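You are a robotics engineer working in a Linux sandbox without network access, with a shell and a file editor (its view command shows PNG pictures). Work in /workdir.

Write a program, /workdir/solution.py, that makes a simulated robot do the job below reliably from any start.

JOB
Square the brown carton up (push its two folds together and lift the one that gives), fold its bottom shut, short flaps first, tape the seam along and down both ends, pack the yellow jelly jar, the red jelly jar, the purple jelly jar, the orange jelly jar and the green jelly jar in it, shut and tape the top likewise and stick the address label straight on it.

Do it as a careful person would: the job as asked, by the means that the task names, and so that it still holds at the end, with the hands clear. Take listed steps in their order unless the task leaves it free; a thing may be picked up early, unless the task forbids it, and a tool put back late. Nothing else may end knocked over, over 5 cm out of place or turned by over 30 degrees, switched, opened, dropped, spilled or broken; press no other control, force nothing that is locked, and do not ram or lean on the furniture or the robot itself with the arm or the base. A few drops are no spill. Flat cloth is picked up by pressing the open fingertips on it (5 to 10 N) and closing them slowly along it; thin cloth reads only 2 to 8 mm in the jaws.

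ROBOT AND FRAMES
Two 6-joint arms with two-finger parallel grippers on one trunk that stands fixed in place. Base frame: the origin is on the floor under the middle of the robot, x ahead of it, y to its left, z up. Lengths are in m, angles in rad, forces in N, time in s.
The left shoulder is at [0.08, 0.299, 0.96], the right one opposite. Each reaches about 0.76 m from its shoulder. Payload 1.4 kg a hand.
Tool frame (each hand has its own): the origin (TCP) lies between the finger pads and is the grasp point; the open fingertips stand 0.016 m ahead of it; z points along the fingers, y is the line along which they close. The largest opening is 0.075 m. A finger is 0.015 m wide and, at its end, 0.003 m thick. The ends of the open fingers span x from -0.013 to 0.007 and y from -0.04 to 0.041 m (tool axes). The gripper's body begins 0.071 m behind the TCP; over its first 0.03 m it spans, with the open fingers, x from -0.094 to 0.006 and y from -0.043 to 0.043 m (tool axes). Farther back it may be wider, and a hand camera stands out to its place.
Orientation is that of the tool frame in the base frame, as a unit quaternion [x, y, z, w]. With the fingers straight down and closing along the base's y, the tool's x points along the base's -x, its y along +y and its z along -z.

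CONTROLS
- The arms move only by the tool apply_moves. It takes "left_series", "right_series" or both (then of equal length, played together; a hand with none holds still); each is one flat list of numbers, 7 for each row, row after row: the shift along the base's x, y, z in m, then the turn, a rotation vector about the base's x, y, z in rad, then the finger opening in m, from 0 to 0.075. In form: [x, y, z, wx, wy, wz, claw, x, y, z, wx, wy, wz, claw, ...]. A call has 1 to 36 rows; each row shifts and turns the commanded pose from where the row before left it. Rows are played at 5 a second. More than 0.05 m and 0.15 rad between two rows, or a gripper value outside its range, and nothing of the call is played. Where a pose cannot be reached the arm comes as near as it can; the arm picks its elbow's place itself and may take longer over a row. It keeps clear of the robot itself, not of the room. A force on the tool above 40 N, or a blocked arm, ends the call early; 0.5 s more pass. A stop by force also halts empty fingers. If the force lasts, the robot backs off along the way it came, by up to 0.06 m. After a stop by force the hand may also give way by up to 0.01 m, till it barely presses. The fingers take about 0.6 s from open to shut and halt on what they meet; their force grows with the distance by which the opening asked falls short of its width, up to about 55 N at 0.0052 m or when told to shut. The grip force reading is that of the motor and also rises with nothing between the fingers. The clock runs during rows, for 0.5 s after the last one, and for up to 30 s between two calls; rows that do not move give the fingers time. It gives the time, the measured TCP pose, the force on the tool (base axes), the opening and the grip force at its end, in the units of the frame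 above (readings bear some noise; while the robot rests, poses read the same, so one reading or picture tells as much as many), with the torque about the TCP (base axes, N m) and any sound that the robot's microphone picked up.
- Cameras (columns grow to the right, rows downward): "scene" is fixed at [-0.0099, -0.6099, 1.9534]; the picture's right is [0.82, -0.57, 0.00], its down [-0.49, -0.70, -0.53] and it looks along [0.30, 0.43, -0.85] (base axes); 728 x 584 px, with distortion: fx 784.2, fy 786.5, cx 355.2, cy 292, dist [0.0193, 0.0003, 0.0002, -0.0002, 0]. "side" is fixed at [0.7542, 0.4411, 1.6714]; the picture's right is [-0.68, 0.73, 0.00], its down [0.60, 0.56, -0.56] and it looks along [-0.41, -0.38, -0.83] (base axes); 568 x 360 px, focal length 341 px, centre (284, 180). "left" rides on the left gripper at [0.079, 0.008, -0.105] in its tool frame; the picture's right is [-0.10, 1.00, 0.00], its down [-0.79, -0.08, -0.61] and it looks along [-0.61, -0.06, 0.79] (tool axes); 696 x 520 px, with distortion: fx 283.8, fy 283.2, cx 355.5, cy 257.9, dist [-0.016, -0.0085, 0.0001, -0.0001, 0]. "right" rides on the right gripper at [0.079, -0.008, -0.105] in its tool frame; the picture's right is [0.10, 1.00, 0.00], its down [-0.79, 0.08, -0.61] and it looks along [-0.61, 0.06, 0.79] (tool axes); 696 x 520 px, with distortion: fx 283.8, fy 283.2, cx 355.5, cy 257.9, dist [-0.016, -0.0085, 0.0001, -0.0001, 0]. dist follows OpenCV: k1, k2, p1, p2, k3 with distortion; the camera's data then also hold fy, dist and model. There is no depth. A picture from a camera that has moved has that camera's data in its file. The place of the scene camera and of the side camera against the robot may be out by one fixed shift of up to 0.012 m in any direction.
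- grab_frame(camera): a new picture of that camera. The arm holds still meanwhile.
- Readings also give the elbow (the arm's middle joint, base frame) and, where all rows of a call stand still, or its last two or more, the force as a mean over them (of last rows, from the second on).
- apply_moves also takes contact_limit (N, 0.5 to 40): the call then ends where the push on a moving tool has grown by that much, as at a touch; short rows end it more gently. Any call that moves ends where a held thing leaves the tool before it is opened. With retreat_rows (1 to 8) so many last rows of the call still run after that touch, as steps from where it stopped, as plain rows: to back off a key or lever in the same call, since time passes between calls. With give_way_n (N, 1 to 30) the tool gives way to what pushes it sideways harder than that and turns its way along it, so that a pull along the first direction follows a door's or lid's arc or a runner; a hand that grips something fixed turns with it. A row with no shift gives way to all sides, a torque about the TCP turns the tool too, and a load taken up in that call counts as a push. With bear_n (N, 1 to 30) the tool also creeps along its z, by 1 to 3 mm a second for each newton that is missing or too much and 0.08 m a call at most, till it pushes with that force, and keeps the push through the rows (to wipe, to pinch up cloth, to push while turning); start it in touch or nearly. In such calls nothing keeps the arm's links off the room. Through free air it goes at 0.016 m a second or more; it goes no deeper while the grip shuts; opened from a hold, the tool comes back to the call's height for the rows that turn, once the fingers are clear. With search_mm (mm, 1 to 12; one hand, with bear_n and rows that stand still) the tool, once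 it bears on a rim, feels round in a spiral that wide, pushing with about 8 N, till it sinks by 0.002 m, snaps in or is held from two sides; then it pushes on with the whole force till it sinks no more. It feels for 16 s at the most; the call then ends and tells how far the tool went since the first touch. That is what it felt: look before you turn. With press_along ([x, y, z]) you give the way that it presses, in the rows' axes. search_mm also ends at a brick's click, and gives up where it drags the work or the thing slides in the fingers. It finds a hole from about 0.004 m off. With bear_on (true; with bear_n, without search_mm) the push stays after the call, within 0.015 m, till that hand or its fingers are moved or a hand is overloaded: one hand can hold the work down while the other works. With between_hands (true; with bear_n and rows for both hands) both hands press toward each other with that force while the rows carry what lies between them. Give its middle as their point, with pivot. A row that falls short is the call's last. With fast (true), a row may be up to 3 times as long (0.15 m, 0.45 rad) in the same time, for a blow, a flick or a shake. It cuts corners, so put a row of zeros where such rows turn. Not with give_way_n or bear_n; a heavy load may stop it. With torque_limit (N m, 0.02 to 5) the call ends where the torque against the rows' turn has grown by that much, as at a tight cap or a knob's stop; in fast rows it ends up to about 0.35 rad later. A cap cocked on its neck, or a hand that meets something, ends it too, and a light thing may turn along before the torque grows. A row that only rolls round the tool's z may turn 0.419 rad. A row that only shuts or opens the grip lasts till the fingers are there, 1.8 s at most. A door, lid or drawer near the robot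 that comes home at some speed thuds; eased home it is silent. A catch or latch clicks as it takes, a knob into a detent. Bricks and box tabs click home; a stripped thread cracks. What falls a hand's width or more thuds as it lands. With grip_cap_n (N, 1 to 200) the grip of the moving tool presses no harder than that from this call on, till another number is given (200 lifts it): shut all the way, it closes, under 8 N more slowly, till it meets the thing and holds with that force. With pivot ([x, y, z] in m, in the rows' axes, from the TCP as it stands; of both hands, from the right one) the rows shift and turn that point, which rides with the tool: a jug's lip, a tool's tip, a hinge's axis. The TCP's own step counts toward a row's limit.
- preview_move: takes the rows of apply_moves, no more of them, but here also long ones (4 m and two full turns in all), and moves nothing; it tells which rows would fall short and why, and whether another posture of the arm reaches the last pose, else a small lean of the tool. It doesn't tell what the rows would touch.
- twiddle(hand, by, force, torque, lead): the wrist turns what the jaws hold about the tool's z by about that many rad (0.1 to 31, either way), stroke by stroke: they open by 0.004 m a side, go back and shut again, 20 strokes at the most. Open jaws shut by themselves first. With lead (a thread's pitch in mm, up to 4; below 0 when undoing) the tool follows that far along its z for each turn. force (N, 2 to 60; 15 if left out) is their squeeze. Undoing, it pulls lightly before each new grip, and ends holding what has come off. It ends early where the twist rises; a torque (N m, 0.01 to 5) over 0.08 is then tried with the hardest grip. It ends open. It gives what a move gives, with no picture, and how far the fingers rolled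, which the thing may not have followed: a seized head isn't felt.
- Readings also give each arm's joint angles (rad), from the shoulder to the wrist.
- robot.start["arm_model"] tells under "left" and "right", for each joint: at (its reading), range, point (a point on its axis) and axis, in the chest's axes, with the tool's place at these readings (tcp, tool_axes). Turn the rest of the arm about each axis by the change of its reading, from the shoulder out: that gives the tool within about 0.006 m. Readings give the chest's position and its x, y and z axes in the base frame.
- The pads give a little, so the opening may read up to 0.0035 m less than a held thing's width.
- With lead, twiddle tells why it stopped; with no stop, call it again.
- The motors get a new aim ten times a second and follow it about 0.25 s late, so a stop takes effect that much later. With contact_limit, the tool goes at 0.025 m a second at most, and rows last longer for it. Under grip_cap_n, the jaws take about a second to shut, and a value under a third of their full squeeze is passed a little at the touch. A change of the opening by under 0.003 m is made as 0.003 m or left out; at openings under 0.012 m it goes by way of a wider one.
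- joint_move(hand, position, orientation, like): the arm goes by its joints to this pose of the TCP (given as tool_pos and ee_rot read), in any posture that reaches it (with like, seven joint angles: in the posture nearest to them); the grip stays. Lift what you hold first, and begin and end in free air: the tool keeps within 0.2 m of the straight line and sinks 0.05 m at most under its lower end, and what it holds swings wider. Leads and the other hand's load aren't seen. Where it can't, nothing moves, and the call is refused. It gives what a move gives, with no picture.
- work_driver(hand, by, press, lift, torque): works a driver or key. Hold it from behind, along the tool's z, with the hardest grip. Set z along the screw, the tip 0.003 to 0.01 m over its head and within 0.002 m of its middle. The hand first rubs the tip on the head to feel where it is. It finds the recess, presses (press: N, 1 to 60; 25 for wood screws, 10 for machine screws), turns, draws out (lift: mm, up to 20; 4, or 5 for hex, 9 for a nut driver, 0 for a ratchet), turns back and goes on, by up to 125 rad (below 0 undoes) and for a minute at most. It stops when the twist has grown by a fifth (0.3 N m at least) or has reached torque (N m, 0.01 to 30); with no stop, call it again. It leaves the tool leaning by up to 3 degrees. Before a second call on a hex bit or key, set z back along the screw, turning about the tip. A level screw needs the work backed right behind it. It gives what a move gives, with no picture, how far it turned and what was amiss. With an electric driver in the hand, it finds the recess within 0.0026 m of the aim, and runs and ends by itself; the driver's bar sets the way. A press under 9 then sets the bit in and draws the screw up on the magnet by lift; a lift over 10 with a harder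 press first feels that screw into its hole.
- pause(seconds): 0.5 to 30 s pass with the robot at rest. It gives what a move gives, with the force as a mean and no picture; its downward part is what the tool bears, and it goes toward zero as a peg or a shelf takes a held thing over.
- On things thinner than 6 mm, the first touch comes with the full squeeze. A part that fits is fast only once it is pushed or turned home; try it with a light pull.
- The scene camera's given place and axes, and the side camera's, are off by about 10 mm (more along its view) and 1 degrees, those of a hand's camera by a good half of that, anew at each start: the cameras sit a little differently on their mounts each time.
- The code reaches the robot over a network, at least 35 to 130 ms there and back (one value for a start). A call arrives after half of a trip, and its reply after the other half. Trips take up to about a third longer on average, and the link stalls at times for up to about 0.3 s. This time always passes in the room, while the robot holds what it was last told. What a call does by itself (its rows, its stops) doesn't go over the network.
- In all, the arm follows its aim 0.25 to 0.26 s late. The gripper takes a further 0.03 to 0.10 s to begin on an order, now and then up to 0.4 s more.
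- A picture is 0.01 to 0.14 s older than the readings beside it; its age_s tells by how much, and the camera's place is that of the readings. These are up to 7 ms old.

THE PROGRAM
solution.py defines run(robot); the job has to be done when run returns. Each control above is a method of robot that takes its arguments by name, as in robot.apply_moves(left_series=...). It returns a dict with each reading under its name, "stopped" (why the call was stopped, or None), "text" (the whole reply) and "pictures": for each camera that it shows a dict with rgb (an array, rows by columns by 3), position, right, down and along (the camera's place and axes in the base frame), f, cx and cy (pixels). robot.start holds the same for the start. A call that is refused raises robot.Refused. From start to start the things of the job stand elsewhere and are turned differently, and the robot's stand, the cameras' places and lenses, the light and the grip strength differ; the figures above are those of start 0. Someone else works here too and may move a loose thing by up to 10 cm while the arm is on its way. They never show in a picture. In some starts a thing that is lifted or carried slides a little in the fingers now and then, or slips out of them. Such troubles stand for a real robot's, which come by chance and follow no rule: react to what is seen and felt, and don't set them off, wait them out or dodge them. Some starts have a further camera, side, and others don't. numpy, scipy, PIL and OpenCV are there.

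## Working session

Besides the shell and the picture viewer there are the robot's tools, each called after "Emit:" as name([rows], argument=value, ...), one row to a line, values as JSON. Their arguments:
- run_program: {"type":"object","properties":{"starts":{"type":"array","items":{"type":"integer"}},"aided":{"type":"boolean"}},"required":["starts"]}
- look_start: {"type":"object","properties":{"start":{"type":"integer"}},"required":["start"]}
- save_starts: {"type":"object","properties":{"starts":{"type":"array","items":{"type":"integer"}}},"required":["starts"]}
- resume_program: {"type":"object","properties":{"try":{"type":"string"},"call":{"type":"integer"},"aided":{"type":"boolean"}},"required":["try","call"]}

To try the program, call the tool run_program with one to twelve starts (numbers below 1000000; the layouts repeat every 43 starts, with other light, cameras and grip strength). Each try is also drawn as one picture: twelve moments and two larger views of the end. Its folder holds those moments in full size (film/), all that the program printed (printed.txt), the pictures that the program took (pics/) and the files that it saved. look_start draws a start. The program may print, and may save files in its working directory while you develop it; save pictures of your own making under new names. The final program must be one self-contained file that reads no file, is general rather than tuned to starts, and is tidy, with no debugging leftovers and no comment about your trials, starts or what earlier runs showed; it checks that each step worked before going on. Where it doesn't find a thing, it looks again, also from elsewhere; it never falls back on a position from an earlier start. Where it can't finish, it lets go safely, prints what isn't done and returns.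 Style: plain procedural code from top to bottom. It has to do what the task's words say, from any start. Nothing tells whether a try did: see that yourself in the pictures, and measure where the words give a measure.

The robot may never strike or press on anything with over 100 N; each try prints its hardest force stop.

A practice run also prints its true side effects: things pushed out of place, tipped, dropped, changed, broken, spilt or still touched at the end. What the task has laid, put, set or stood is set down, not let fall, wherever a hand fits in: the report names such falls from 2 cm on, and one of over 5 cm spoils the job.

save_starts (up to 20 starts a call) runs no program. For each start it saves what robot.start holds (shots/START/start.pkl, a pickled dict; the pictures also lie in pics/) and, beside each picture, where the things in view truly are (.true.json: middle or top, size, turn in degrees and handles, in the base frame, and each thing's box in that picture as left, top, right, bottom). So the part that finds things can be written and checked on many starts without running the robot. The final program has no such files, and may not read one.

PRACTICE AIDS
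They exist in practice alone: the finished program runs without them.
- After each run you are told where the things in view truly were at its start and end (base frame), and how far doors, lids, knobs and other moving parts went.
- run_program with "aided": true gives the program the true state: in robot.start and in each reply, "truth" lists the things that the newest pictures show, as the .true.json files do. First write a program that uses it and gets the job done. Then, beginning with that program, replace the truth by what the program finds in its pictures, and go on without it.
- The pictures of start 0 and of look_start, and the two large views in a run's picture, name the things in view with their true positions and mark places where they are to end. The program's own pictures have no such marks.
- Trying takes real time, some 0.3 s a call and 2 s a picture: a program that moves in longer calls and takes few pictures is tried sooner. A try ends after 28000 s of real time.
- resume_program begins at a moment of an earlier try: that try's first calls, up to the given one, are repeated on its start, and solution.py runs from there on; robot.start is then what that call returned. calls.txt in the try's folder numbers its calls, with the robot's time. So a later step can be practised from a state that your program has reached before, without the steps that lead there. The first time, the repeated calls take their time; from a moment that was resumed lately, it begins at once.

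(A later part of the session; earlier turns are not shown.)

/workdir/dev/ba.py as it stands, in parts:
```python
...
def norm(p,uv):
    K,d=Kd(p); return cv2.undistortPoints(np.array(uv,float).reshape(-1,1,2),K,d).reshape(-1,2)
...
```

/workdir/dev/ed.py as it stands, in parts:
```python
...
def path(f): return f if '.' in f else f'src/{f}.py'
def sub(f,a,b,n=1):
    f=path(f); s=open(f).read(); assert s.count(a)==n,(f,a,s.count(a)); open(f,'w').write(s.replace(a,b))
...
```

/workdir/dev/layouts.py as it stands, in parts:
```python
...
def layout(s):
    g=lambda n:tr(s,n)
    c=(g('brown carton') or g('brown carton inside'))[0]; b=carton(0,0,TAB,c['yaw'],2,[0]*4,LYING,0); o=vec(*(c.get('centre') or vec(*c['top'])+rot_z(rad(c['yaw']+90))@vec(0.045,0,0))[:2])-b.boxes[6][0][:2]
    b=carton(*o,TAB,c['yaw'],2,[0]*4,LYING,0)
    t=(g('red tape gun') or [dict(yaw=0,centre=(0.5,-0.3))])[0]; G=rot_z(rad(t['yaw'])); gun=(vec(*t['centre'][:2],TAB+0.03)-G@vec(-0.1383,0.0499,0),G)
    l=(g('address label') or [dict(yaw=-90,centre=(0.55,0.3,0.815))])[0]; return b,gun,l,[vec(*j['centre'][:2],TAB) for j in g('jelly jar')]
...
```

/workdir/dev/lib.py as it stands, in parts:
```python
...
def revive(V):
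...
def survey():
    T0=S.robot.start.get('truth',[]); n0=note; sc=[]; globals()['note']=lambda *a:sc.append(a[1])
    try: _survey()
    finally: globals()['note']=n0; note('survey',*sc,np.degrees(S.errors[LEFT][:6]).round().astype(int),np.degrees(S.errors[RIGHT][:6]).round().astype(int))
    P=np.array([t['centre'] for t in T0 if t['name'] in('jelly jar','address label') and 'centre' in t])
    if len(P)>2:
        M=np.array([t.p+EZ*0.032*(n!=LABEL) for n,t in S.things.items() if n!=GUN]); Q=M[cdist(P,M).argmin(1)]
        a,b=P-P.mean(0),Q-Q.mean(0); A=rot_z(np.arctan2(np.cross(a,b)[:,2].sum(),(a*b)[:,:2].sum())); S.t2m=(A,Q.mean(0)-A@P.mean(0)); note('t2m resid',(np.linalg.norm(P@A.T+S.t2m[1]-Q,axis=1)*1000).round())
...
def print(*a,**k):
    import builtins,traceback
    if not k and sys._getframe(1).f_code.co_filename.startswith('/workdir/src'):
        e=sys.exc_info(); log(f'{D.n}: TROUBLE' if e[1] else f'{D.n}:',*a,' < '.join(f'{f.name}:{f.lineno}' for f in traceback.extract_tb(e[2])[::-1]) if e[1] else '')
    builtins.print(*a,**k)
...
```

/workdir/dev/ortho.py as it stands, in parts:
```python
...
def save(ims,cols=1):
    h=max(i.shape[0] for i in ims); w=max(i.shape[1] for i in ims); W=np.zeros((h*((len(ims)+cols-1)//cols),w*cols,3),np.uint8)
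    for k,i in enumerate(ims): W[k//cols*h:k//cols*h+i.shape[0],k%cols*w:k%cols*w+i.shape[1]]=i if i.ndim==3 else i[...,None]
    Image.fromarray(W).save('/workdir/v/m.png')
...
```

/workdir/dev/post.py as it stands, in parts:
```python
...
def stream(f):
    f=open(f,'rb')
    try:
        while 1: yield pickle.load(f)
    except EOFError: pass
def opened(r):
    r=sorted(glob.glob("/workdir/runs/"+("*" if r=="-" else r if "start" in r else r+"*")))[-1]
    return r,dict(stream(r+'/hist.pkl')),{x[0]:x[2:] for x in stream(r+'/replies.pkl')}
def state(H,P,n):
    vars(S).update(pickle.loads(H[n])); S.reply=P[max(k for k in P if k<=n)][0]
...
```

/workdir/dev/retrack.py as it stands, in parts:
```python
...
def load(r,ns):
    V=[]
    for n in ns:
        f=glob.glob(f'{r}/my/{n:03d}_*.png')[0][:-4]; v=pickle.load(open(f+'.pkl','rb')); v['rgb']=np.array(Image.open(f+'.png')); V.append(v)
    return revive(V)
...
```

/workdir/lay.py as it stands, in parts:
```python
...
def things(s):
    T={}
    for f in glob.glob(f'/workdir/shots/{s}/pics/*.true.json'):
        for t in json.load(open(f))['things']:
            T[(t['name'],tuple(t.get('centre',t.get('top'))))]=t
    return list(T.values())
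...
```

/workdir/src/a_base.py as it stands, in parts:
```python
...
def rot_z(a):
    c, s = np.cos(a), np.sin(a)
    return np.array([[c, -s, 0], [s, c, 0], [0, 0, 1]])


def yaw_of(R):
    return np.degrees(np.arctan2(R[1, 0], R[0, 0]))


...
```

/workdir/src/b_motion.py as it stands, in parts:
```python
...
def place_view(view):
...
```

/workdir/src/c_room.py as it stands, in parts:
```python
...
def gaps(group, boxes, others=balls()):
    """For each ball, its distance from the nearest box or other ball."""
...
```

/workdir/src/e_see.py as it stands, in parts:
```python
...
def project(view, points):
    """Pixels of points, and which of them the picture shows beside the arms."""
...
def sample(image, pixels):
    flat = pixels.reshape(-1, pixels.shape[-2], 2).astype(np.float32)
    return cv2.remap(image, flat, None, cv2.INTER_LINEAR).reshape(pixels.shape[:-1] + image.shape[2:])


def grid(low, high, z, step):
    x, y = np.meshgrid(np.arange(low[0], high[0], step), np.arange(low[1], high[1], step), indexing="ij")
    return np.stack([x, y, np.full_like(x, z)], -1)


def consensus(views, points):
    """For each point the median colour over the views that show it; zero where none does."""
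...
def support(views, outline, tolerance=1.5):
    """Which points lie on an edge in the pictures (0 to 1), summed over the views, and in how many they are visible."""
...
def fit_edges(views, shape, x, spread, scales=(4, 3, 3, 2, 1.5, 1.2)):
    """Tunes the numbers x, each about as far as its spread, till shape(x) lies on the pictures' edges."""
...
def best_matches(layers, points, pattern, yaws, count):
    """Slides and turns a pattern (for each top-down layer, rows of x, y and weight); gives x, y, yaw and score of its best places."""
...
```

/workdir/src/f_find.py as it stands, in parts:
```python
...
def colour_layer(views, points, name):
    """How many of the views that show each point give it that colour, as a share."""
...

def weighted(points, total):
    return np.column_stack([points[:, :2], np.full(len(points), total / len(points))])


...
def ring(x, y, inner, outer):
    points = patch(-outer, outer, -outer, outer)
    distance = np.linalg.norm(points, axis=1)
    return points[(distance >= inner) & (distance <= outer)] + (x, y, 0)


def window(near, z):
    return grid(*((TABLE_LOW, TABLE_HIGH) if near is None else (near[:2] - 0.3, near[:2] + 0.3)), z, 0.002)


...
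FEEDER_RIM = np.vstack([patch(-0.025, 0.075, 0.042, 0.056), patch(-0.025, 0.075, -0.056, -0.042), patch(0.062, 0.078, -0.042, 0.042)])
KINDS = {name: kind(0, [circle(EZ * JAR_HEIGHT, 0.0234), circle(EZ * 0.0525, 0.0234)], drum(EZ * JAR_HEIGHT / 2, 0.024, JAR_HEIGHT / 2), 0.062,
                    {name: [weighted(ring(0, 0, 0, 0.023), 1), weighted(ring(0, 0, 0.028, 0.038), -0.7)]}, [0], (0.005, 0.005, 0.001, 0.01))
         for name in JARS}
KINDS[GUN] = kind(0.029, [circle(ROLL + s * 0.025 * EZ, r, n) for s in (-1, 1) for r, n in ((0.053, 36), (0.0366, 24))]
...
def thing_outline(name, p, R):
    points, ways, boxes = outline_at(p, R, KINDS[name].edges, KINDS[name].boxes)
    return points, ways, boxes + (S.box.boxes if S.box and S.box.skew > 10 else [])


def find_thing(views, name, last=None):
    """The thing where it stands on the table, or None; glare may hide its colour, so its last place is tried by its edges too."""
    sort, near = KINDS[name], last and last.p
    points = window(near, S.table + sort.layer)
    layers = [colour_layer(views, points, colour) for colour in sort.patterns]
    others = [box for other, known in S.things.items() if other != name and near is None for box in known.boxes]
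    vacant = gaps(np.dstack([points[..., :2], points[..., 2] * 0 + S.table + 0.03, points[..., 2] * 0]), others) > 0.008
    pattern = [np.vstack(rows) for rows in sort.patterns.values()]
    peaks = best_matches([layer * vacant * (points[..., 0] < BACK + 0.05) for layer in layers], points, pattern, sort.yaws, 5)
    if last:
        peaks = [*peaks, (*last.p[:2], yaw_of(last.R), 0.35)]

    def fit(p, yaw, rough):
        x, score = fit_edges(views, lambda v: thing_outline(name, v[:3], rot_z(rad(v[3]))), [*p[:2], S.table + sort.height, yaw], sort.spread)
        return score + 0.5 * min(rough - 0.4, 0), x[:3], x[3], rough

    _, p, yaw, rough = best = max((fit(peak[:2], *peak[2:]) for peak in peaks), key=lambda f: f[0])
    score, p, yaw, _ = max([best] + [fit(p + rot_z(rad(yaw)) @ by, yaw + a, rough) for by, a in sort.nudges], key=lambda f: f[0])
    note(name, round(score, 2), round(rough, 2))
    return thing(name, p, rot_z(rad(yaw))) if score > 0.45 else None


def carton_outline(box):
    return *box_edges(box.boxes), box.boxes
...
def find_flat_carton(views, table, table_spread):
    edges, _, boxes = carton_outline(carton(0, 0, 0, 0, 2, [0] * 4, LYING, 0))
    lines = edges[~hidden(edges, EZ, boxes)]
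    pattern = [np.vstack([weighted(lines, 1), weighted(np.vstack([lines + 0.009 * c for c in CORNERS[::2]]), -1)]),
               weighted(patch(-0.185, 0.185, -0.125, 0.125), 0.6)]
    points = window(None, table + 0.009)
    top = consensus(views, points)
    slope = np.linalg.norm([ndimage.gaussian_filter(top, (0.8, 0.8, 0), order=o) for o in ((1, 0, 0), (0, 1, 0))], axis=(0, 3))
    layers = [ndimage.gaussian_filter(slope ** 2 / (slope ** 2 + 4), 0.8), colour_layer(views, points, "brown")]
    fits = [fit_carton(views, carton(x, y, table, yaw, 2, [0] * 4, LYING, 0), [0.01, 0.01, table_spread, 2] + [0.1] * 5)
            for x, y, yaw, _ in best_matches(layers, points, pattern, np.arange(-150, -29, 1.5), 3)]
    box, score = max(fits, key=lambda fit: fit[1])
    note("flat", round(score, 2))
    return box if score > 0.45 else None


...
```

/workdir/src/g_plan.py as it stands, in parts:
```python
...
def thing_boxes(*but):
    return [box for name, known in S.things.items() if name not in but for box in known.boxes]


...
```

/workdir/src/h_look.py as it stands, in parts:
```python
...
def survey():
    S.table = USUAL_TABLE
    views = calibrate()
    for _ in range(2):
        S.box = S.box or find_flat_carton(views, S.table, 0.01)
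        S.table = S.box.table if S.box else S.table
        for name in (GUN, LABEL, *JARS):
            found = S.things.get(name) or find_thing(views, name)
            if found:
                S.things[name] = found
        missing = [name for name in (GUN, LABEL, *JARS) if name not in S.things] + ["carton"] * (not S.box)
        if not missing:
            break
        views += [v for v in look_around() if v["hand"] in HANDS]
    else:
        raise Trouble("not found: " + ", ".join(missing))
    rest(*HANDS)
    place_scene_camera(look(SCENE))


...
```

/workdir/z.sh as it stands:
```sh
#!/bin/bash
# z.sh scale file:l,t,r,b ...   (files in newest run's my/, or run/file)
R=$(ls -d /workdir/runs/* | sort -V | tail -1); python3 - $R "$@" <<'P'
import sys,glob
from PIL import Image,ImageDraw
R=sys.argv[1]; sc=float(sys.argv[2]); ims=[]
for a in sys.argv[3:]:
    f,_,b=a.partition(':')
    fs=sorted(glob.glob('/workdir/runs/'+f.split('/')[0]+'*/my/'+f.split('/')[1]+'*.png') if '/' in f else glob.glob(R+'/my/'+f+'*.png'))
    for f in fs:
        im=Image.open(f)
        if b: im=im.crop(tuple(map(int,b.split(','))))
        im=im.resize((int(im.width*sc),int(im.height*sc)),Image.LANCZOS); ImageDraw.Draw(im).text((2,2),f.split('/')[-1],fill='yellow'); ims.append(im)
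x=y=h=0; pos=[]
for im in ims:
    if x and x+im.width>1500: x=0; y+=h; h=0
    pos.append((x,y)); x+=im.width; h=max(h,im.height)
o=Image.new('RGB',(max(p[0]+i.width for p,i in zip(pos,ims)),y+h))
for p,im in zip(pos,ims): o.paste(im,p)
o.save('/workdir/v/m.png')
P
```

```bash
cd /workdir && cat dev/layouts.py; cat > /tmp/a.py <<'EOF'
import json,glob,numpy as np,collections
names=collections.defaultdict(list)
for s in range(43):
    seen={}
    for f in glob.glob(f'/workdir/shots/{s}/**/*.true.json',recursive=True):
        d=json.load(open(f)); d=d if isinstance(d,list) else d.get('things',d.get('truth'))
        for t in d:
            c=t.get('centre',t.get('top'))
            if c is not None and 'flap' not in t['name'] and 'wall' not in t['name']: seen[(t['name'],round(c[0],2),round(c[1],2))]=(c,t.get('size'))
    for (n,*_),v in seen.items(): names[n].append((s,*v))
for n,v in names.items():
    c=np.array([x[1] for x in v]); print(n,len(v),c.min(0).round(2),c.max(0).round(2),v[0][2])
    if len(v)<50 and not any(k in n for k in ('carton','gun','label')): print('   ',[(x[0],round(x[1][0],2),round(x[1][1],2)) for x in v if x[1][0]<0.56][:14])
EOF
python3 /tmp/a.py
```

```text
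import sys; sys.path.insert(0,'/workdir/dev')
from data import *
TAB=0.734
def layout(s):
    g=lambda n:tr(s,n)
    c=(g('brown carton') or g('brown carton inside'))[0]; b=carton(0,0,TAB,c['yaw'],2,[0]*4,LYING,0); o=vec(*(c.get('centre') or vec(*c['top'])+rot_z(rad(c['yaw']+90))@vec(0.045,0,0))[:2])-b.boxes[6][0][:2]
    b=carton(*o,TAB,c['yaw'],2,[0]*4,LYING,0)
    t=(g('red tape gun') or [dict(yaw=0,centre=(0.5,-0.3))])[0]; G=rot_z(rad(t['yaw'])); gun=(vec(*t['centre'][:2],TAB+0.03)-G@vec(-0.1383,0.0499,0),G)
    l=(g('address label') or [dict(yaw=-90,centre=(0.55,0.3,0.815))])[0]; return b,gun,l,[vec(*j['centre'][:2],TAB) for j in g('jelly jar')]
if __name__=='__main__':
    ims=[]; k=260
    P=lambda p:(int((0.62-p[1])*k),int((0.78-p[0])*k))
    def rect(im,m,A,h,col):
        cv2.polylines(im,[cv2.convexHull(np.array([P(m+A@(c*h)) for c in CORNERS]))],True,col,1)
    names={}
    for s in range(43):
        im=np.full((int(0.56*k),int(1.24*k),3),255,np.uint8)
        try: b,gun,l,J=layout(s)
        except Exception as e: print(s,repr(e)); continue
        for bx in b.boxes: rect(im,*bx,(150,100,30))
        for bx in boxes_at(*gun,gun_shape(GUN_DIMS)[1]): rect(im,*bx,(255,0,0))
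        for j in J: cv2.circle(im,P(j),6,(0,150,0),-1)
        for t in lay.things(s):
            n=t['name']
            if 'carton' in n or 'jar' in n or 'gun' in n or 'size' not in t: continue
            names.setdefault(n,[]).append(t['size']); rect(im,vec(*(t.get('centre') or t['top'])),rot_z(rad(t['yaw'])),vec(*t['size'])/2,(0,0,255) if 'label' in n else (120,120,120))
        rect(im,vec(0.425,0.02,0),rot_z(rad(-126)),vec(0.11,0.075,0),(255,0,255))
        cv2.putText(im,str(s),(2,12),0,0.45,(0,0,0)); im[-1]=0; im[:,-1]=0; ims.append(im)
    pack(ims,1620); print({n:(len(v),np.max(v,0)) for n,v in names.items()})
brown carton 40 [ 0.4  -0.13  0.74] [0.53 0.19 0.74] [0.22, 0.101, 0.004]
jelly jar 215 [ 0.31 -0.64  0.77] [0.68 0.56 0.77] [0.05, 0.05, 0.065]
brown carton inside 43 [ 0.36 -0.14  0.82] [0.49 0.19 0.82] [0.208, 0.138]
address label 43 [0.51 0.12 0.82] [0.65 0.38 0.82] [0.076, 0.114, 0.0]
label feeder 12 [0.54 0.2  0.78] [0.64 0.36 0.78] [0.12, 0.118, 0.075]
red tape gun 39 [ 0.46 -0.48  0.77] [ 0.59 -0.21  0.77] [0.307, 0.125, 0.058]
parcel twine 24 [ 0.61 -0.59  0.78] [ 0.66 -0.44  0.78] [0.068, 0.068, 0.075]
    []
gift tag box 21 [0.57 0.38 0.76] [0.62 0.54 0.76] [0.06, 0.09, 0.03]
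    []
```

```bash
cd /workdir && sed -n '1,/STEP 2/p' runs/124_start35/log.txt | cut -c1-150 | grep -vE ' see |fold' | head -40; python3 dev/events.py 124 2>/dev/null | sed -n '/start35/,/start5/p' | cut -c1-160 | head -14; ls runs/124_start35/my/*.png | xargs -n1 basename | awk -F_ '$1>90 && $1<165' | tr '\n' ' '; cat dev/allq.py | head -40
```

```text
/workdir/runs/124_start35 e4faa2d3
0: STEP 0 finding the things 0 1
40: survey 0.68 0.58 0.84 0.71 0.73 0.64 0.73 0.66 0.75 [-2 0 0 1 2 2] [ 0 0 0 3 -1 -1]
40: t2m resid [2. 1. 1. 1. 2. 1.]
40: STEP 1 squaring the carton up 75 513
40: park purple left 0 [0.395 0.31 0.734] 1
44: purple 0.63 0.76
44: thing purple [2 1 1]
54: down [ 0.6 -0.2 -2.4] [-1.7 0.9 0.1] [2 1 1]
57: park red left 0 [0.445 0.41 0.734] 1
61: red 0.67 0.77
61: thing red [0 0 1]
77: down [-0.5 -1.2 -2.4] [-3.9 -1.1 1.1] [1 0 1]
80: park green right 28 [ 0.445 -0.53 0.734] 1
84: green 0.59 0.74
84: thing green [3 -2 1]
96: down [-0.7 0.6 -5.8] [ 0.1 0.2 -0.3] [2 -2 3]
99: park yellow right 56 [ 0.395 -0.45 0.734] 0.4675609528017135
103: yellow 0.69 0.35
103: thing yellow [-1 0 1]
121: down [-24.9 9.8 -38.3] [-5.5 1.6 18. ] [-6 -2 -2]
124: slide [ 0.1 0. 10. ] 0.87
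142: slide [0. 0. 0.] 0.9
155: lip 16.197614530980566 [-72.2 87.8 7.4]
178: slide [0. 0. 0.] 0.85
193: lip 16.152366567216635 [-72.2 85.4 13.9]
200: slide [ 0. 0. -10.] 1.0
215: slide [0. 0. 0.] 1.3
230: lip 14.078401195831036 [-67.4 89.9 7.7]
249: place 0.412 0.015 -117
268: STEP 2 shutting and taping the bottom 475 1410
124_start35 161open_carton:jar[44 -39 78]t128; 168open_carton:jar[44 -38 78]t142; 169open_carton:jar[44 -41 76]t90; 398settle:jar[42 -52 77]t0; 401travel:jar[40
102_right.png 103_scene.png 128_left.png 129_right.png 130_scene.png 140_left.png 141_right.png 142_scene.png 146_left.png 147_right.png 148_scene.png 158_left.png 159_right.png 160_scene.png "allq.py [layouts] : the whole job on the teleporting stand-in, for each layout"
from quick import *
from layouts import layout
lib.whiteness=lambda *a:0; lib.truth=lambda *a:[]
NAMES=pickle.load(open('/workdir/cache/jarnames.pk','rb'))
def setup(s):
    reset(); b,gun,l,J=layout(s); S.box=b
    S.things[GUN]=thing(GUN,*gun); S.things[LABEL]=thing(LABEL,vec(*l['centre'][:2],S.table+0.075),rot_z(rad(l['yaw']+90)))
    for n,xy in NAMES[s].items(): S.things[n]=thing(n,vec(*xy[:2],S.table),np.eye(3))
    S.ignore=()
said=[]
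lib.note=lambda *a:said.append(' '.join(str(np.round(x,2)) if not isinstance(x,str) else x for x in a)) if a[0] in('park','room') or a[0]=='place' and a[1]<0.42 or a[0]=='slide' and (any(a[1]) or a[2]<0.5) else 0
if __name__=='__main__':
    body=os.environ.get('BODY') or f"""
clear_the_way(); open_up(); stand_up(); square_up(); {SHUT}; tape_seam(); rest(RIGHT); tip_over(); stand_up(); let_go_of_flap(RIGHT); expect(flaps=[0]*4,skew=90); rest(RIGHT)
for n in JARS: pack_jar(n)
pinch_flap(RIGHT, 0.025, HALF_WIDTH + CARD / 2, FLAP - 0.017, pointing(180, 40)); {SHUT}; tape_seam(); turn_for_label(); take_label(); lay_label()"""
    for s in [int(a) for a in sys.argv[1:]] or range(43):
        said.clear(); t=time.time()
        try: setup(s); run(body); e=''
        except Exception as x:
            import traceback; e='FAIL '+repr(x)+traceback.extract_tb(x.__traceback__)[-1].name
        out=[x for x in report().replace('] ',']|').split('|') if x and not re.fullmatch(r'(take_gun|take_jar|put_gun_back|take_label|pack_jar|park_jar)\..\[(T-?\d+ ?)?(B-?\d+)?\]',x)] if (re:=__import__('re')) else 0
        print(s,'; '.join(said),e,' '.join(out),f'{time.time()-t:.0f}s',flush=True)
```

```bash
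cd /workdir && ./z.sh 0.68 124_start35/040 124_start35/103 124_start35/130; sed -n '/^249/,/^411/p' runs/124_start35/log.txt | grep -E 'thing|TROUBLE|STOP' | cut -c1-150; python3 dev/post.py 124_start35 394 400 | cut -c1-200
```

```text
388: thing tape gun h[2 -1 0]r[4 -2 0]
392: thing tape gun h[1 -4 0]r[2 0 0]
394 settle L[-62 -3 6] e[2 -3 -2] r1 F[0 -1 16] o36 R[442 302 -144] e[-1 15 16] r4 F[0 0 4] o55 | err[0 -1 2] y1.3 s-1 t90 bb85 fb90 lb90 rb90
395 settle R[442 303 -147] e[-1 16 14] r4 F[0 2 6] o55 | err[0 -1 2] y1.3 s-1 t90 bb85 fb90 lb90 rb90
396 settle R[441 302 -149] e[-1 15 11] r3 F[0 -1 7] o55 | err[0 -1 2] y1.3 s-1 t90 bb85 fb90 lb90 rb90
397 settle R[441 296 -152] e[-1 9 8] r2 F[0 1 6] o55 | err[0 -1 2] y1.3 s-1 t90 bb85 fb90 lb90 rb90
398 settle R[440 263 -171] e[-3 -24 -11] r5 F[-1 1 3] o55 | err[0 -1 2] y1.3 s-1 t90 bb85 fb90 lb90 rb90
399 close R[445 260 -175] e[2 -27 -15] r6 F[0 1 5] o22 | err[0 -1 2] y1.3 s-1 t90 bb85 fb90 lb90 rb90
400 take_gun R[451 225 -115] e[-2 -40 -32] r9 F[0 -2 -6] o22 | err[0 -1 2] y1.3 s-1 t90 bb85 fb90 lb90 rb90
```

View /workdir/v/m.png

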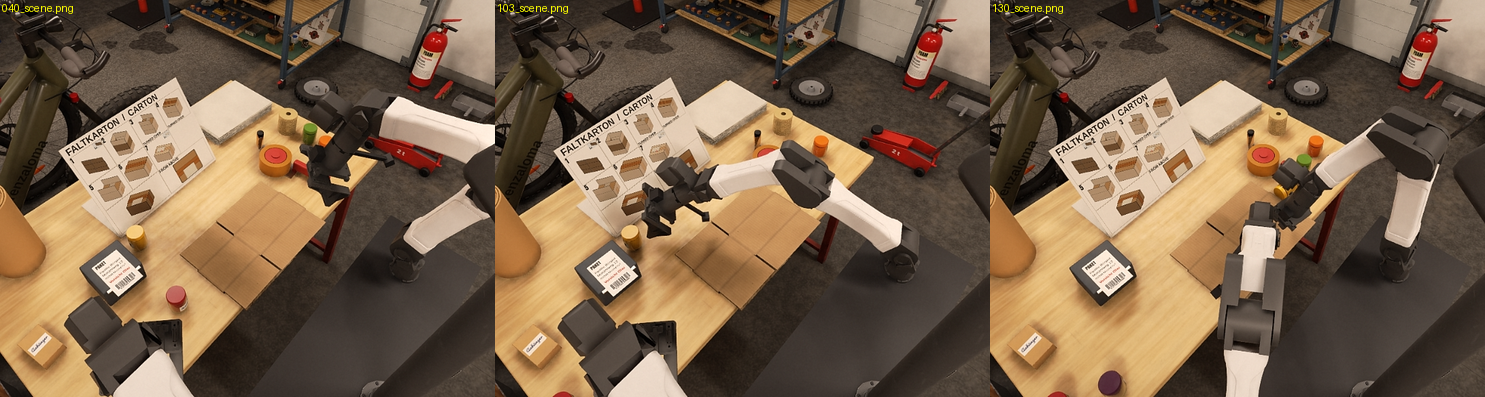

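```bash
cd /workdir && cat > /tmp/a.py <<'EOF'
import sys; sys.path.insert(0,'/workdir/dev')
from post import *
import lib
r,H,P=opened('124_start35'); state(H,P,113)
g=S.things[GUN]; print(g.p,yaw_of(g.R),'spot in gun frame',(vec(0.395,-0.45,g.p[2])-g.p)@g.R, 'hand', (S.aim[RIGHT][0]-g.p)@g.R, S.aim[RIGHT][1][:,2]@g.R)
print([ (t['centre'],t['yaw']) for t in P[min(P)][0]['truth'] if 'gun' in t['name']],[ (t['centre'],t['yaw']) for t in P[113][0]['truth'] if 'gun' in t['name']])
ims=[]
for s in (12,19):
    r=f'/workdir/runs/124_start{s}'; H=dict(stream(r+'/hist.pkl')); P={x[0]:x[2:] for x in stream(r+'/replies.pkl')}
    state(H,P,41); e,S.doubt,S.points,V=pickle.load(open(r+'/survey.pkl','rb')); V=revive(V)
    print(s,{k:v.p.round(2) for k,v in S.things.items()})
    J=[t['centre'] for t in P[min(P)][0]['truth'] if t['name']=='jelly jar']; print(J)
    pts=grid((0.25,-0.75),(0.8,-0.2),S.table+0.062,0.002); top=consensus(V,pts); lay=colour_layer(V,pts,'orange')
    ims+=[top.astype(np.uint8),np.dstack([lay*255]*3).astype(np.uint8)]
    c=min(J,key=lambda c:min(np.linalg.norm(t.p[:2]-c[:2]) for t in S.things.values())*-1); c=vec(*c[:2],S.table+0.065)
    hs=[]
    for v in V:
        px,sh=project(v,c[None,None]+0*EZ)
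        if sh.all(): hs.append(cv2.cvtColor(sample(v['smooth'],px)/255,cv2.COLOR_RGB2HSV)[0,0])
    print(np.array(hs).round(2).tolist())
Image.fromarray(np.hstack(ims)).save('v/m.png')
EOF
python3 /tmp/a.py | sed 's/\(\.[0-9][0-9]\)[0-9]*/\1/g'
```

```text
[ 0.65 -0.40  0.76] 64.68 spot in gun frame [-0.15  0.21  0.   ] hand [0.39 0.17 0.11] [ 0.80 -0.24 -0.54 ]
[([0.54, -0.47, 0.76], 4.0)] []
12 {'tape gun': array([ 0.59, -0.29,  0.76]), 'address label': array([0.58, 0.31, 0.81]), 'yellow': array([0.42, 0.27, 0.73]), 'red': array([0.33, 0.38, 0.73]), 'purple': array([0.44, 0.38, 0.73]), 'green': array([ 0.35, -0.51,  0.73])}
[[0.42, 0.27, 0.77], [0.32, 0.38, 0.77], [0.44, 0.38, 0.77], [0.52, -0.42, 0.77], [0.36, -0.50, 0.77]]
[[34.75, 0.20, 1.0], [24.97, 0.21, 0.88], [31.26, 0.46, 0.97], [22.01, 0.20, 0.97], [34.65, 0.51, 0.92], [33.09, 0.64, 0.75], [28.01, 0.41, 0.92]]
19 {'tape gun': array([ 0.64, -0.42,  0.76]), 'address label': array([0.53, 0.22, 0.81]), 'yellow': array([0.46, 0.14, 0.73]), 'red': array([0.42, 0.23, 0.74]), 'purple': array([0.4 , 0.34, 0.73]), 'green': array([ 0.52, -0.55,  0.73])}
[[0.46, 0.13, 0.77], [0.42, 0.21, 0.77], [0.41, 0.32, 0.77], [0.31, -0.53, 0.77], [0.51, -0.56, 0.77]]
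[[30.19, 0.43, 0.94], [30.95, 0.75, 0.93], [30.78, 0.50, 0.93]]
```

View /workdir/v/m.png

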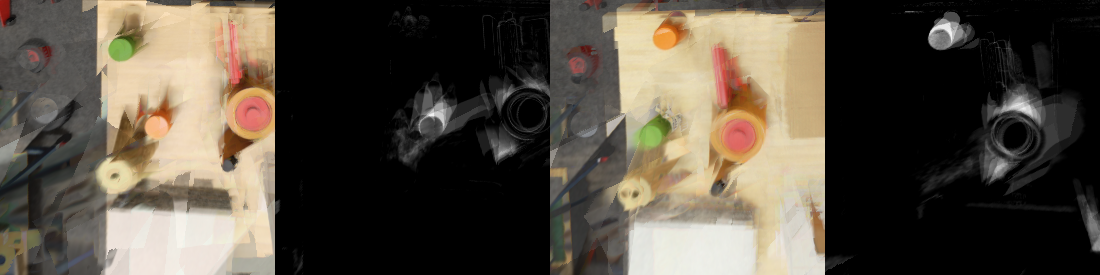

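```bash
cd /workdir && ls runs/*/survey.pkl | sed 's/runs\///; s/\/survey.pkl//' | tr '\n' ' '; ls cache | head -30 | tr '\n' ' '; cat > /tmp/a.py <<'EOF'
import sys; sys.path.insert(0,'/workdir/dev')
from post import *
import lib
from layouts import layout
print(np.round(sorted(yaw_of(layout(s)[1][1]) for s in range(43))))
print(np.round(sorted(layout(s)[2]['yaw']+90 for s in range(43))))
ims=[]
for s,name in ((19,'orange'),(12,'orange'),(35,GUN)):
    r=f'/workdir/runs/124_start{s}'; H=dict(stream(r+'/hist.pkl')); P={x[0]:x[2:] for x in stream(r+'/replies.pkl')}
    state(H,P,41); e,S.doubt,S.points,V=pickle.load(open(r+'/survey.pkl','rb')); V=revive(V); S.things.pop(name,None)
    sort=KINDS[name]; points=window(None,S.table+sort.layer); layers=[colour_layer(V,points,c) for c in sort.patterns]
    pk=best_matches(layers,points,[np.vstack(x) for x in sort.patterns.values()],sort.yaws,5)
    for p in pk[:4]:
        x,sc=fit_edges(V,lambda v: thing_outline(name,v[:3],rot_z(rad(v[3]))),[*p[:2],S.table+sort.height,p[2]],sort.spread)
        print(s,p.round(3),x.round(3),round(sc,2), support(V,thing_outline(name,x[:3],rot_z(rad(x[3]))))[1].sum())
    if name==GUN:
        pts=grid((0.25,-0.75),(0.8,-0.2),S.table+0.05,0.002); ims+=[consensus(V,pts).astype(np.uint8),np.dstack([colour_layer(V,pts,'red')*255]*3).astype(np.uint8)]
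    if s==19:
        c=vec(*pk[0][:2],S.table)
        for v in V:
            px,sh=project(v,(c+0.05*EZ)[None])
            if sh.all():
                im=v['rgb'].copy(); o=thing_outline(name,c,np.eye(3))
                for q in project(v,o[0])[0]: im[int(np.clip(q[1],0,519)),int(np.clip(q[0],0,695))]=(0,0,255)
                ims.append(cv2.resize(cv2.getRectSubPix(im,(110,110),tuple(map(float,px[0]))),(275,275)))
Image.fromarray(np.hstack(ims)).save('v/m.png')
EOF
python3 /tmp/a.py
```

```text
123_start0 123_start17 123_start5 124_start0 124_start1 124_start12 124_start19 124_start23 124_start29 124_start3 124_start35 124_start5 124_start8 00af5ecc.pkl 00af5ecc.pkl2 14d2981c.pkl 1ef1369d.pkl 28463ddb.pkl 28463ddb.pkl2 33acd5aa.pkl a3549db6.pkl a3549db6.pkl2 c70c52c1.pkl flat.pk jarnames.pk [-10.  -6.  -5.  -5.  -4.  -4.  -2.  -1.   0.   0.   0.   0.   0.   2.   2.   3.   4.   4.   5.   5.   5.   5.   5.   5.   5.   5.   5.   5.   5.   5.   5.   5.   5.   6.   8.   9.  10.  10.  11.
  11.  11.  12.  19.]
[-33. -20. -18. -13. -13. -13. -12. -10.  -9.  -8.  -6.  -5.  -5.  -4.  -2.  -2.  -2.   0.   0.   0.   0.   0.   0.   0.   0.   0.   0.   0.   0.   0.   1.   1.   2.   2.   4.   4.   5.  11.  11.
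  15.  20.  24.  28.]
19 [ 0.32  -0.518  0.     0.469] [ 0.325 -0.521  0.735 -0.   ] 0.73 157.0
19 [0.78  0.32  0.    0.457] [ 0.776  0.325  0.734 -0.   ] 0.08 261.0
19 [ 0.726 -0.15   0.     0.43 ] [ 0.731 -0.147  0.735  0.   ] 0.33 379.0
19 [0.778 0.696 0.    0.42 ] [0.774 0.7   0.735 0.   ] 0.18 104.0
12 [ 0.474 -0.42   0.     0.372] [ 0.467 -0.412  0.734 -0.   ] 0.28 220.0
12 [0.772 0.698 0.    0.318] [0.775 0.696 0.734 0.   ] 0.09 98.0
12 [ 0.544 -0.294  0.     0.294] [ 0.545 -0.29   0.734 -0.   ] 0.25 313.0
12 [ 0.664 -0.13   0.     0.279] [ 0.665 -0.131  0.734  0.   ] 0.28 370.0
35 [ 0.66  -0.534 -2.     0.784] [ 0.657 -0.533  0.762 -2.308] 0.57 826.0
35 [  0.592  -0.584 -44.      0.46 ] [  0.592  -0.582   0.762 -42.976] 0.46 796.0
35 [ 0.674 -0.438 46.     0.456] [ 0.673 -0.444  0.762 42.685] 0.56 702.0
35 [ 0.662 -0.412 60.     0.452] [ 0.661 -0.41   0.761 60.263] 0.58 650.0
```

View /workdir/v/m.png

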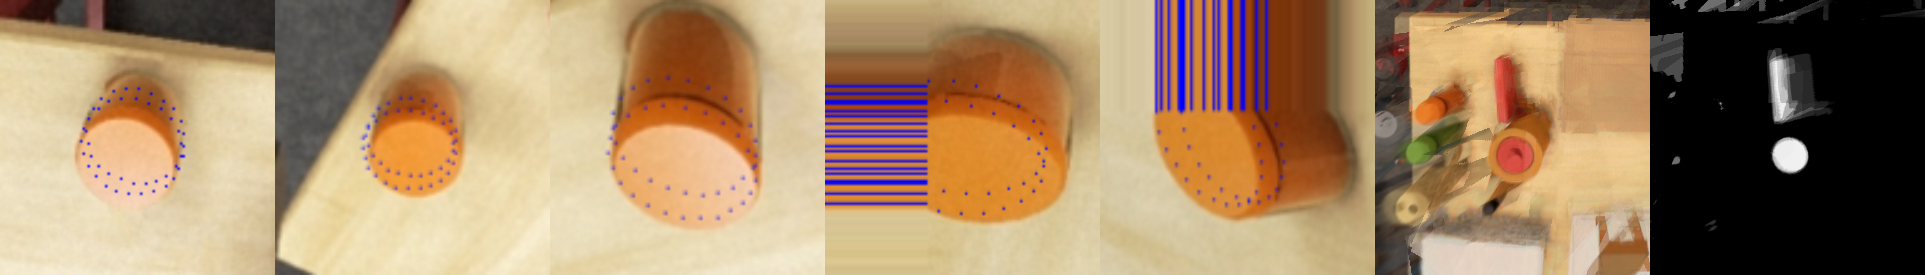

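```bash
cd /workdir && cat dev/ed.py && cat > /tmp/e.py <<'EOF'
import sys; sys.path.insert(0,'/workdir/dev')
from ed import *
sub('f_find','''def weighted(points, total):''','''def edge_layer(views, points):
    """How much of an edge the views agree on at each point, from 0 to 1."""
    top = consensus(views, points)
    slope = np.linalg.norm([ndimage.gaussian_filter(top, (0.8, 0.8, 0), order=o) for o in ((1, 0, 0), (0, 1, 0))], axis=(0, 3))
    return ndimage.gaussian_filter(slope ** 2 / (slope ** 2 + 4), 0.8)


def weighted(points, total):''')
sub('f_find','''    top = consensus(views, points)
    slope = np.linalg.norm([ndimage.gaussian_filter(top, (0.8, 0.8, 0), order=o) for o in ((1, 0, 0), (0, 1, 0))], axis=(0, 3))
    layers = [ndimage.gaussian_filter(slope ** 2 / (slope ** 2 + 4), 0.8), colour_layer(views, points, "brown")]
''','''    layers = [edge_layer(views, points), colour_layer(views, points, "brown")]
''')
sub('f_find','''JAR_HEIGHT / 2), 0.062,
                    {name: [weighted(ring(0, 0, 0, 0.023), 1), weighted(ring(0, 0, 0.028, 0.038), -0.7)]}, [0], (0.005, 0.005, 0.001, 0.01))
''','''JAR_HEIGHT / 2), 0.064,
                    {name: [weighted(ring(0, 0, 0, 0.023), 0.8), weighted(ring(0, 0, 0.028, 0.038), -0.55)],
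                     "edge": [weighted(ring(0, 0, 0.021, 0.026), 0.6), weighted(ring(0, 0, 0, 0.016), -0.6)]}, [0], (0.005, 0.005, 0.001, 0.01))
''')
sub('f_find','''    layers = [colour_layer(views, points, colour) for colour in sort.patterns]
    others = [box for other, known in S.things.items() if other != name and near is None for box in known.boxes]
    vacant = gaps(np.dstack([points[..., :2], points[..., 2] * 0 + S.table + 0.03, points[..., 2] * 0]), others) > 0.008
''','''    layers = [colour_layer(views, points, what) if what in COLOURS else edge_layer(views, points) for what in sort.patterns]
    vacant = gaps(np.dstack([points[..., :2], points[..., 2] * 0 + S.table + 0.03, points[..., 2] * 0]), thing_boxes(name)) > 0.004
''')
sub('f_find','''        return score + 0.5 * min(rough - 0.4, 0), x[:3], x[3], rough
''','''        return score + 0.5 * (rough - 0.4), x[:3], x[3], rough
''')
sub('f_find','''if score > 0.45 else None


def carton_outline''','''if score - 0.5 * max(rough - 0.4, 0) > 0.45 else None


def carton_outline''')
sub('h_look','''        for name in (GUN, LABEL, *JARS):
            found''','''        for name in (GUN, LABEL, "green", "purple", "red", "yellow", "orange"):
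            found''')
EOF
python3 /tmp/e.py; cat > dev/refind.py <<'EOF'
"refind.py RUNDIRS: find the things again in the first survey's pictures"
from post import *
import lib
def load(f):
    v=pickle.load(open(f,'rb')); v['rgb']=np.array(Image.open(f[:-3]+'png')); return v
def one(r):
    H=dict(stream(r+'/hist.pkl')); P={x[0]:x[2:] for x in stream(r+'/replies.pkl')}; state(H,P,37); S.things={}
    T=P[min(P)][0].get('truth',[])
    V=[place_view(v) for v in revive([load(f) for f in sorted(glob.glob(r+'/my/0[0-3]?_[lr]*.pkl'))][:18])]
    said=[]; lib.note=lambda *a:said.append(f'{a[0][:3]} {a[1]}/{a[2] if len(a)>2 else ""}'); t=time.time()
    S.box=find_flat_carton(V,USUAL_TABLE,0.01); S.table=S.box.table
    for n in (GUN, LABEL, "green", "purple", "red", "yellow", "orange"):
        f=find_thing(V,n)
        if f: S.things[n]=f; said[-1]+=f'({f.p[0]:.2f},{f.p[1]:.2f}'+(f',{yaw_of(f.R):.0f})' if n in (GUN,LABEL) else ')')
        else: said[-1]+=' MISSING'
    return os.path.basename(r)+' '+' '.join(said)+f' {time.time()-t:.0f}s'
if __name__=='__main__':
    from multiprocessing import Pool
    for x in Pool(3).imap(one,[f for a in sys.argv[1:] for f in sorted(glob.glob('/workdir/runs/'+a+'*'))]): print(x.replace('0.','.'))
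EOF
nproc; OMP_NUM_THREADS=1 python3 dev/refind.py 124 123_start17
```

```text
import os; os.chdir('/workdir')
def path(f): return f if '.' in f else f'src/{f}.py'
def sub(f,a,b,n=1):
    f=path(f); s=open(f).read(); assert s.count(a)==n,(f,a,s.count(a)); open(f,'w').write(s.replace(a,b))
def swap(f,first,nxt,new):
    "replace from `first` up to (not including) `nxt` (None: end of file)"
    f=path(f); s=open(f).read(); i=s.index(first); j=s.index(nxt,i+1) if nxt else len(s); open(f,'w').write(s[:i]+new+s[j:])
2
124_start0 fla .68/ tap .97/.86(.64,-.29,6) add 1.01/.68(.53,.30,2) gre .95/.79(.49,-.43) pur .99/1.01(.45,.43) red 1.07/1.06(.33,.45) yel 1.04/.96(.39,.29) ora .88/.67(.39,-.45) 69s
124_start1 fla .66/ tap .94/.79(.70,-.44,12) add 1.02/.7(.62,.15,12) gre 1.02/.99(.50,-.57) pur .94/.8(.44,.10) red .95/.94(.61,.29) yel 1.01/.89(.52,.27) ora 1.1/1.04(.40,-.58) 67s
124_start12 fla .68/ tap .87/.73(.59,-.29,5) add .95/.52(.58,.31,-22) gre .98/.91(.35,-.51) pur .97/.91(.44,.38) red .91/.87(.33,.38) yel .84/.63(.42,.27) ora .8/.56(.50,-.44) 74s
124_start19 fla .68/ tap .92/.71(.64,-.42,7) add .94/.62(.53,.22,2) gre .96/.94(.52,-.55) pur 1.02/.96(.40,.34) red .95/.8(.42,.23) yel .96/.82(.46,.14) ora .77/.51(.33,-.52) 69s
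124_start23 fla .67/ tap .94/.83(.64,-.32,-3) add .98/.65(.58,.26,-3) gre .94/.78(.47,-.39) pur 1.0/1.07(.46,.46) red 1.07/1.07(.48,.38) yel 1.02/.99(.57,.46) ora 1.05/.96(.41,-.53) 80s
124_start29 fla .7/ tap .95/.77(.71,-.57,-11) add 1.0/.69(.57,.11,23) gre .89/.84(.52,-.65) pur 1.01/1.04(.41,.38) red .98/.88(.40,.05) yel .93/.8(.44,.24) ora 1.07/.99(.41,-.63) 70s
124_start3 fla .71/ tap .88/.7(.68,-.38,6) add 1.01/.7(.58,.26,1) gre 1.03/.99(.57,-.48) pur 1.04/1.03(.41,.40) red 1.03/.96(.54,.40) yel .94/.8(.46,.21) ora .86/.62(.41,-.49) 75s
124_start35 fla .67/ tap .92/.81(.66,-.52,4) add 1.05/.84(.60,.15,-3) gre .94/.94(.54,-.64) pur .92/.95(.40,.29) red .9/.76(.45,.09) yel .95/.92(.67,.03) ora .99/.9(.46,-.63) 73s
124_start5 fla .66/ tap .95/.82(.69,-.24,18) add 1.09/.78(.64,.34,0) gre 1.01/1.0(.51,-.48) pur .97/1.01(.49,.40) red 1.06/1.07(.39,.38) yel 1.04/.93(.49,.31) ora 1.02/.89(.42,-.46) 74s
124_start8 fla .67/ tap .91/.75(.66,-.40,4) add .97/.59(.58,.24,-1) gre 1.01/.97(.49,-.50) pur .98/.96(.47,.38) red .99/.94(.36,.31) yel .86/.57(.48,.18) ora .93/.77(.34,-.49) 45s
123_start17 fla .72/ tap .88/.78(.65,-.32,8) add 1.0/.71(.54,.32,2) gre .93/.8(.40,-.49) pur 1.03/1.05(.42,.46) red 1.01/1.0(.41,.36) yel 1.05/1.11(.33,.45) ora .86/.65(.54,-.41) 46s
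```

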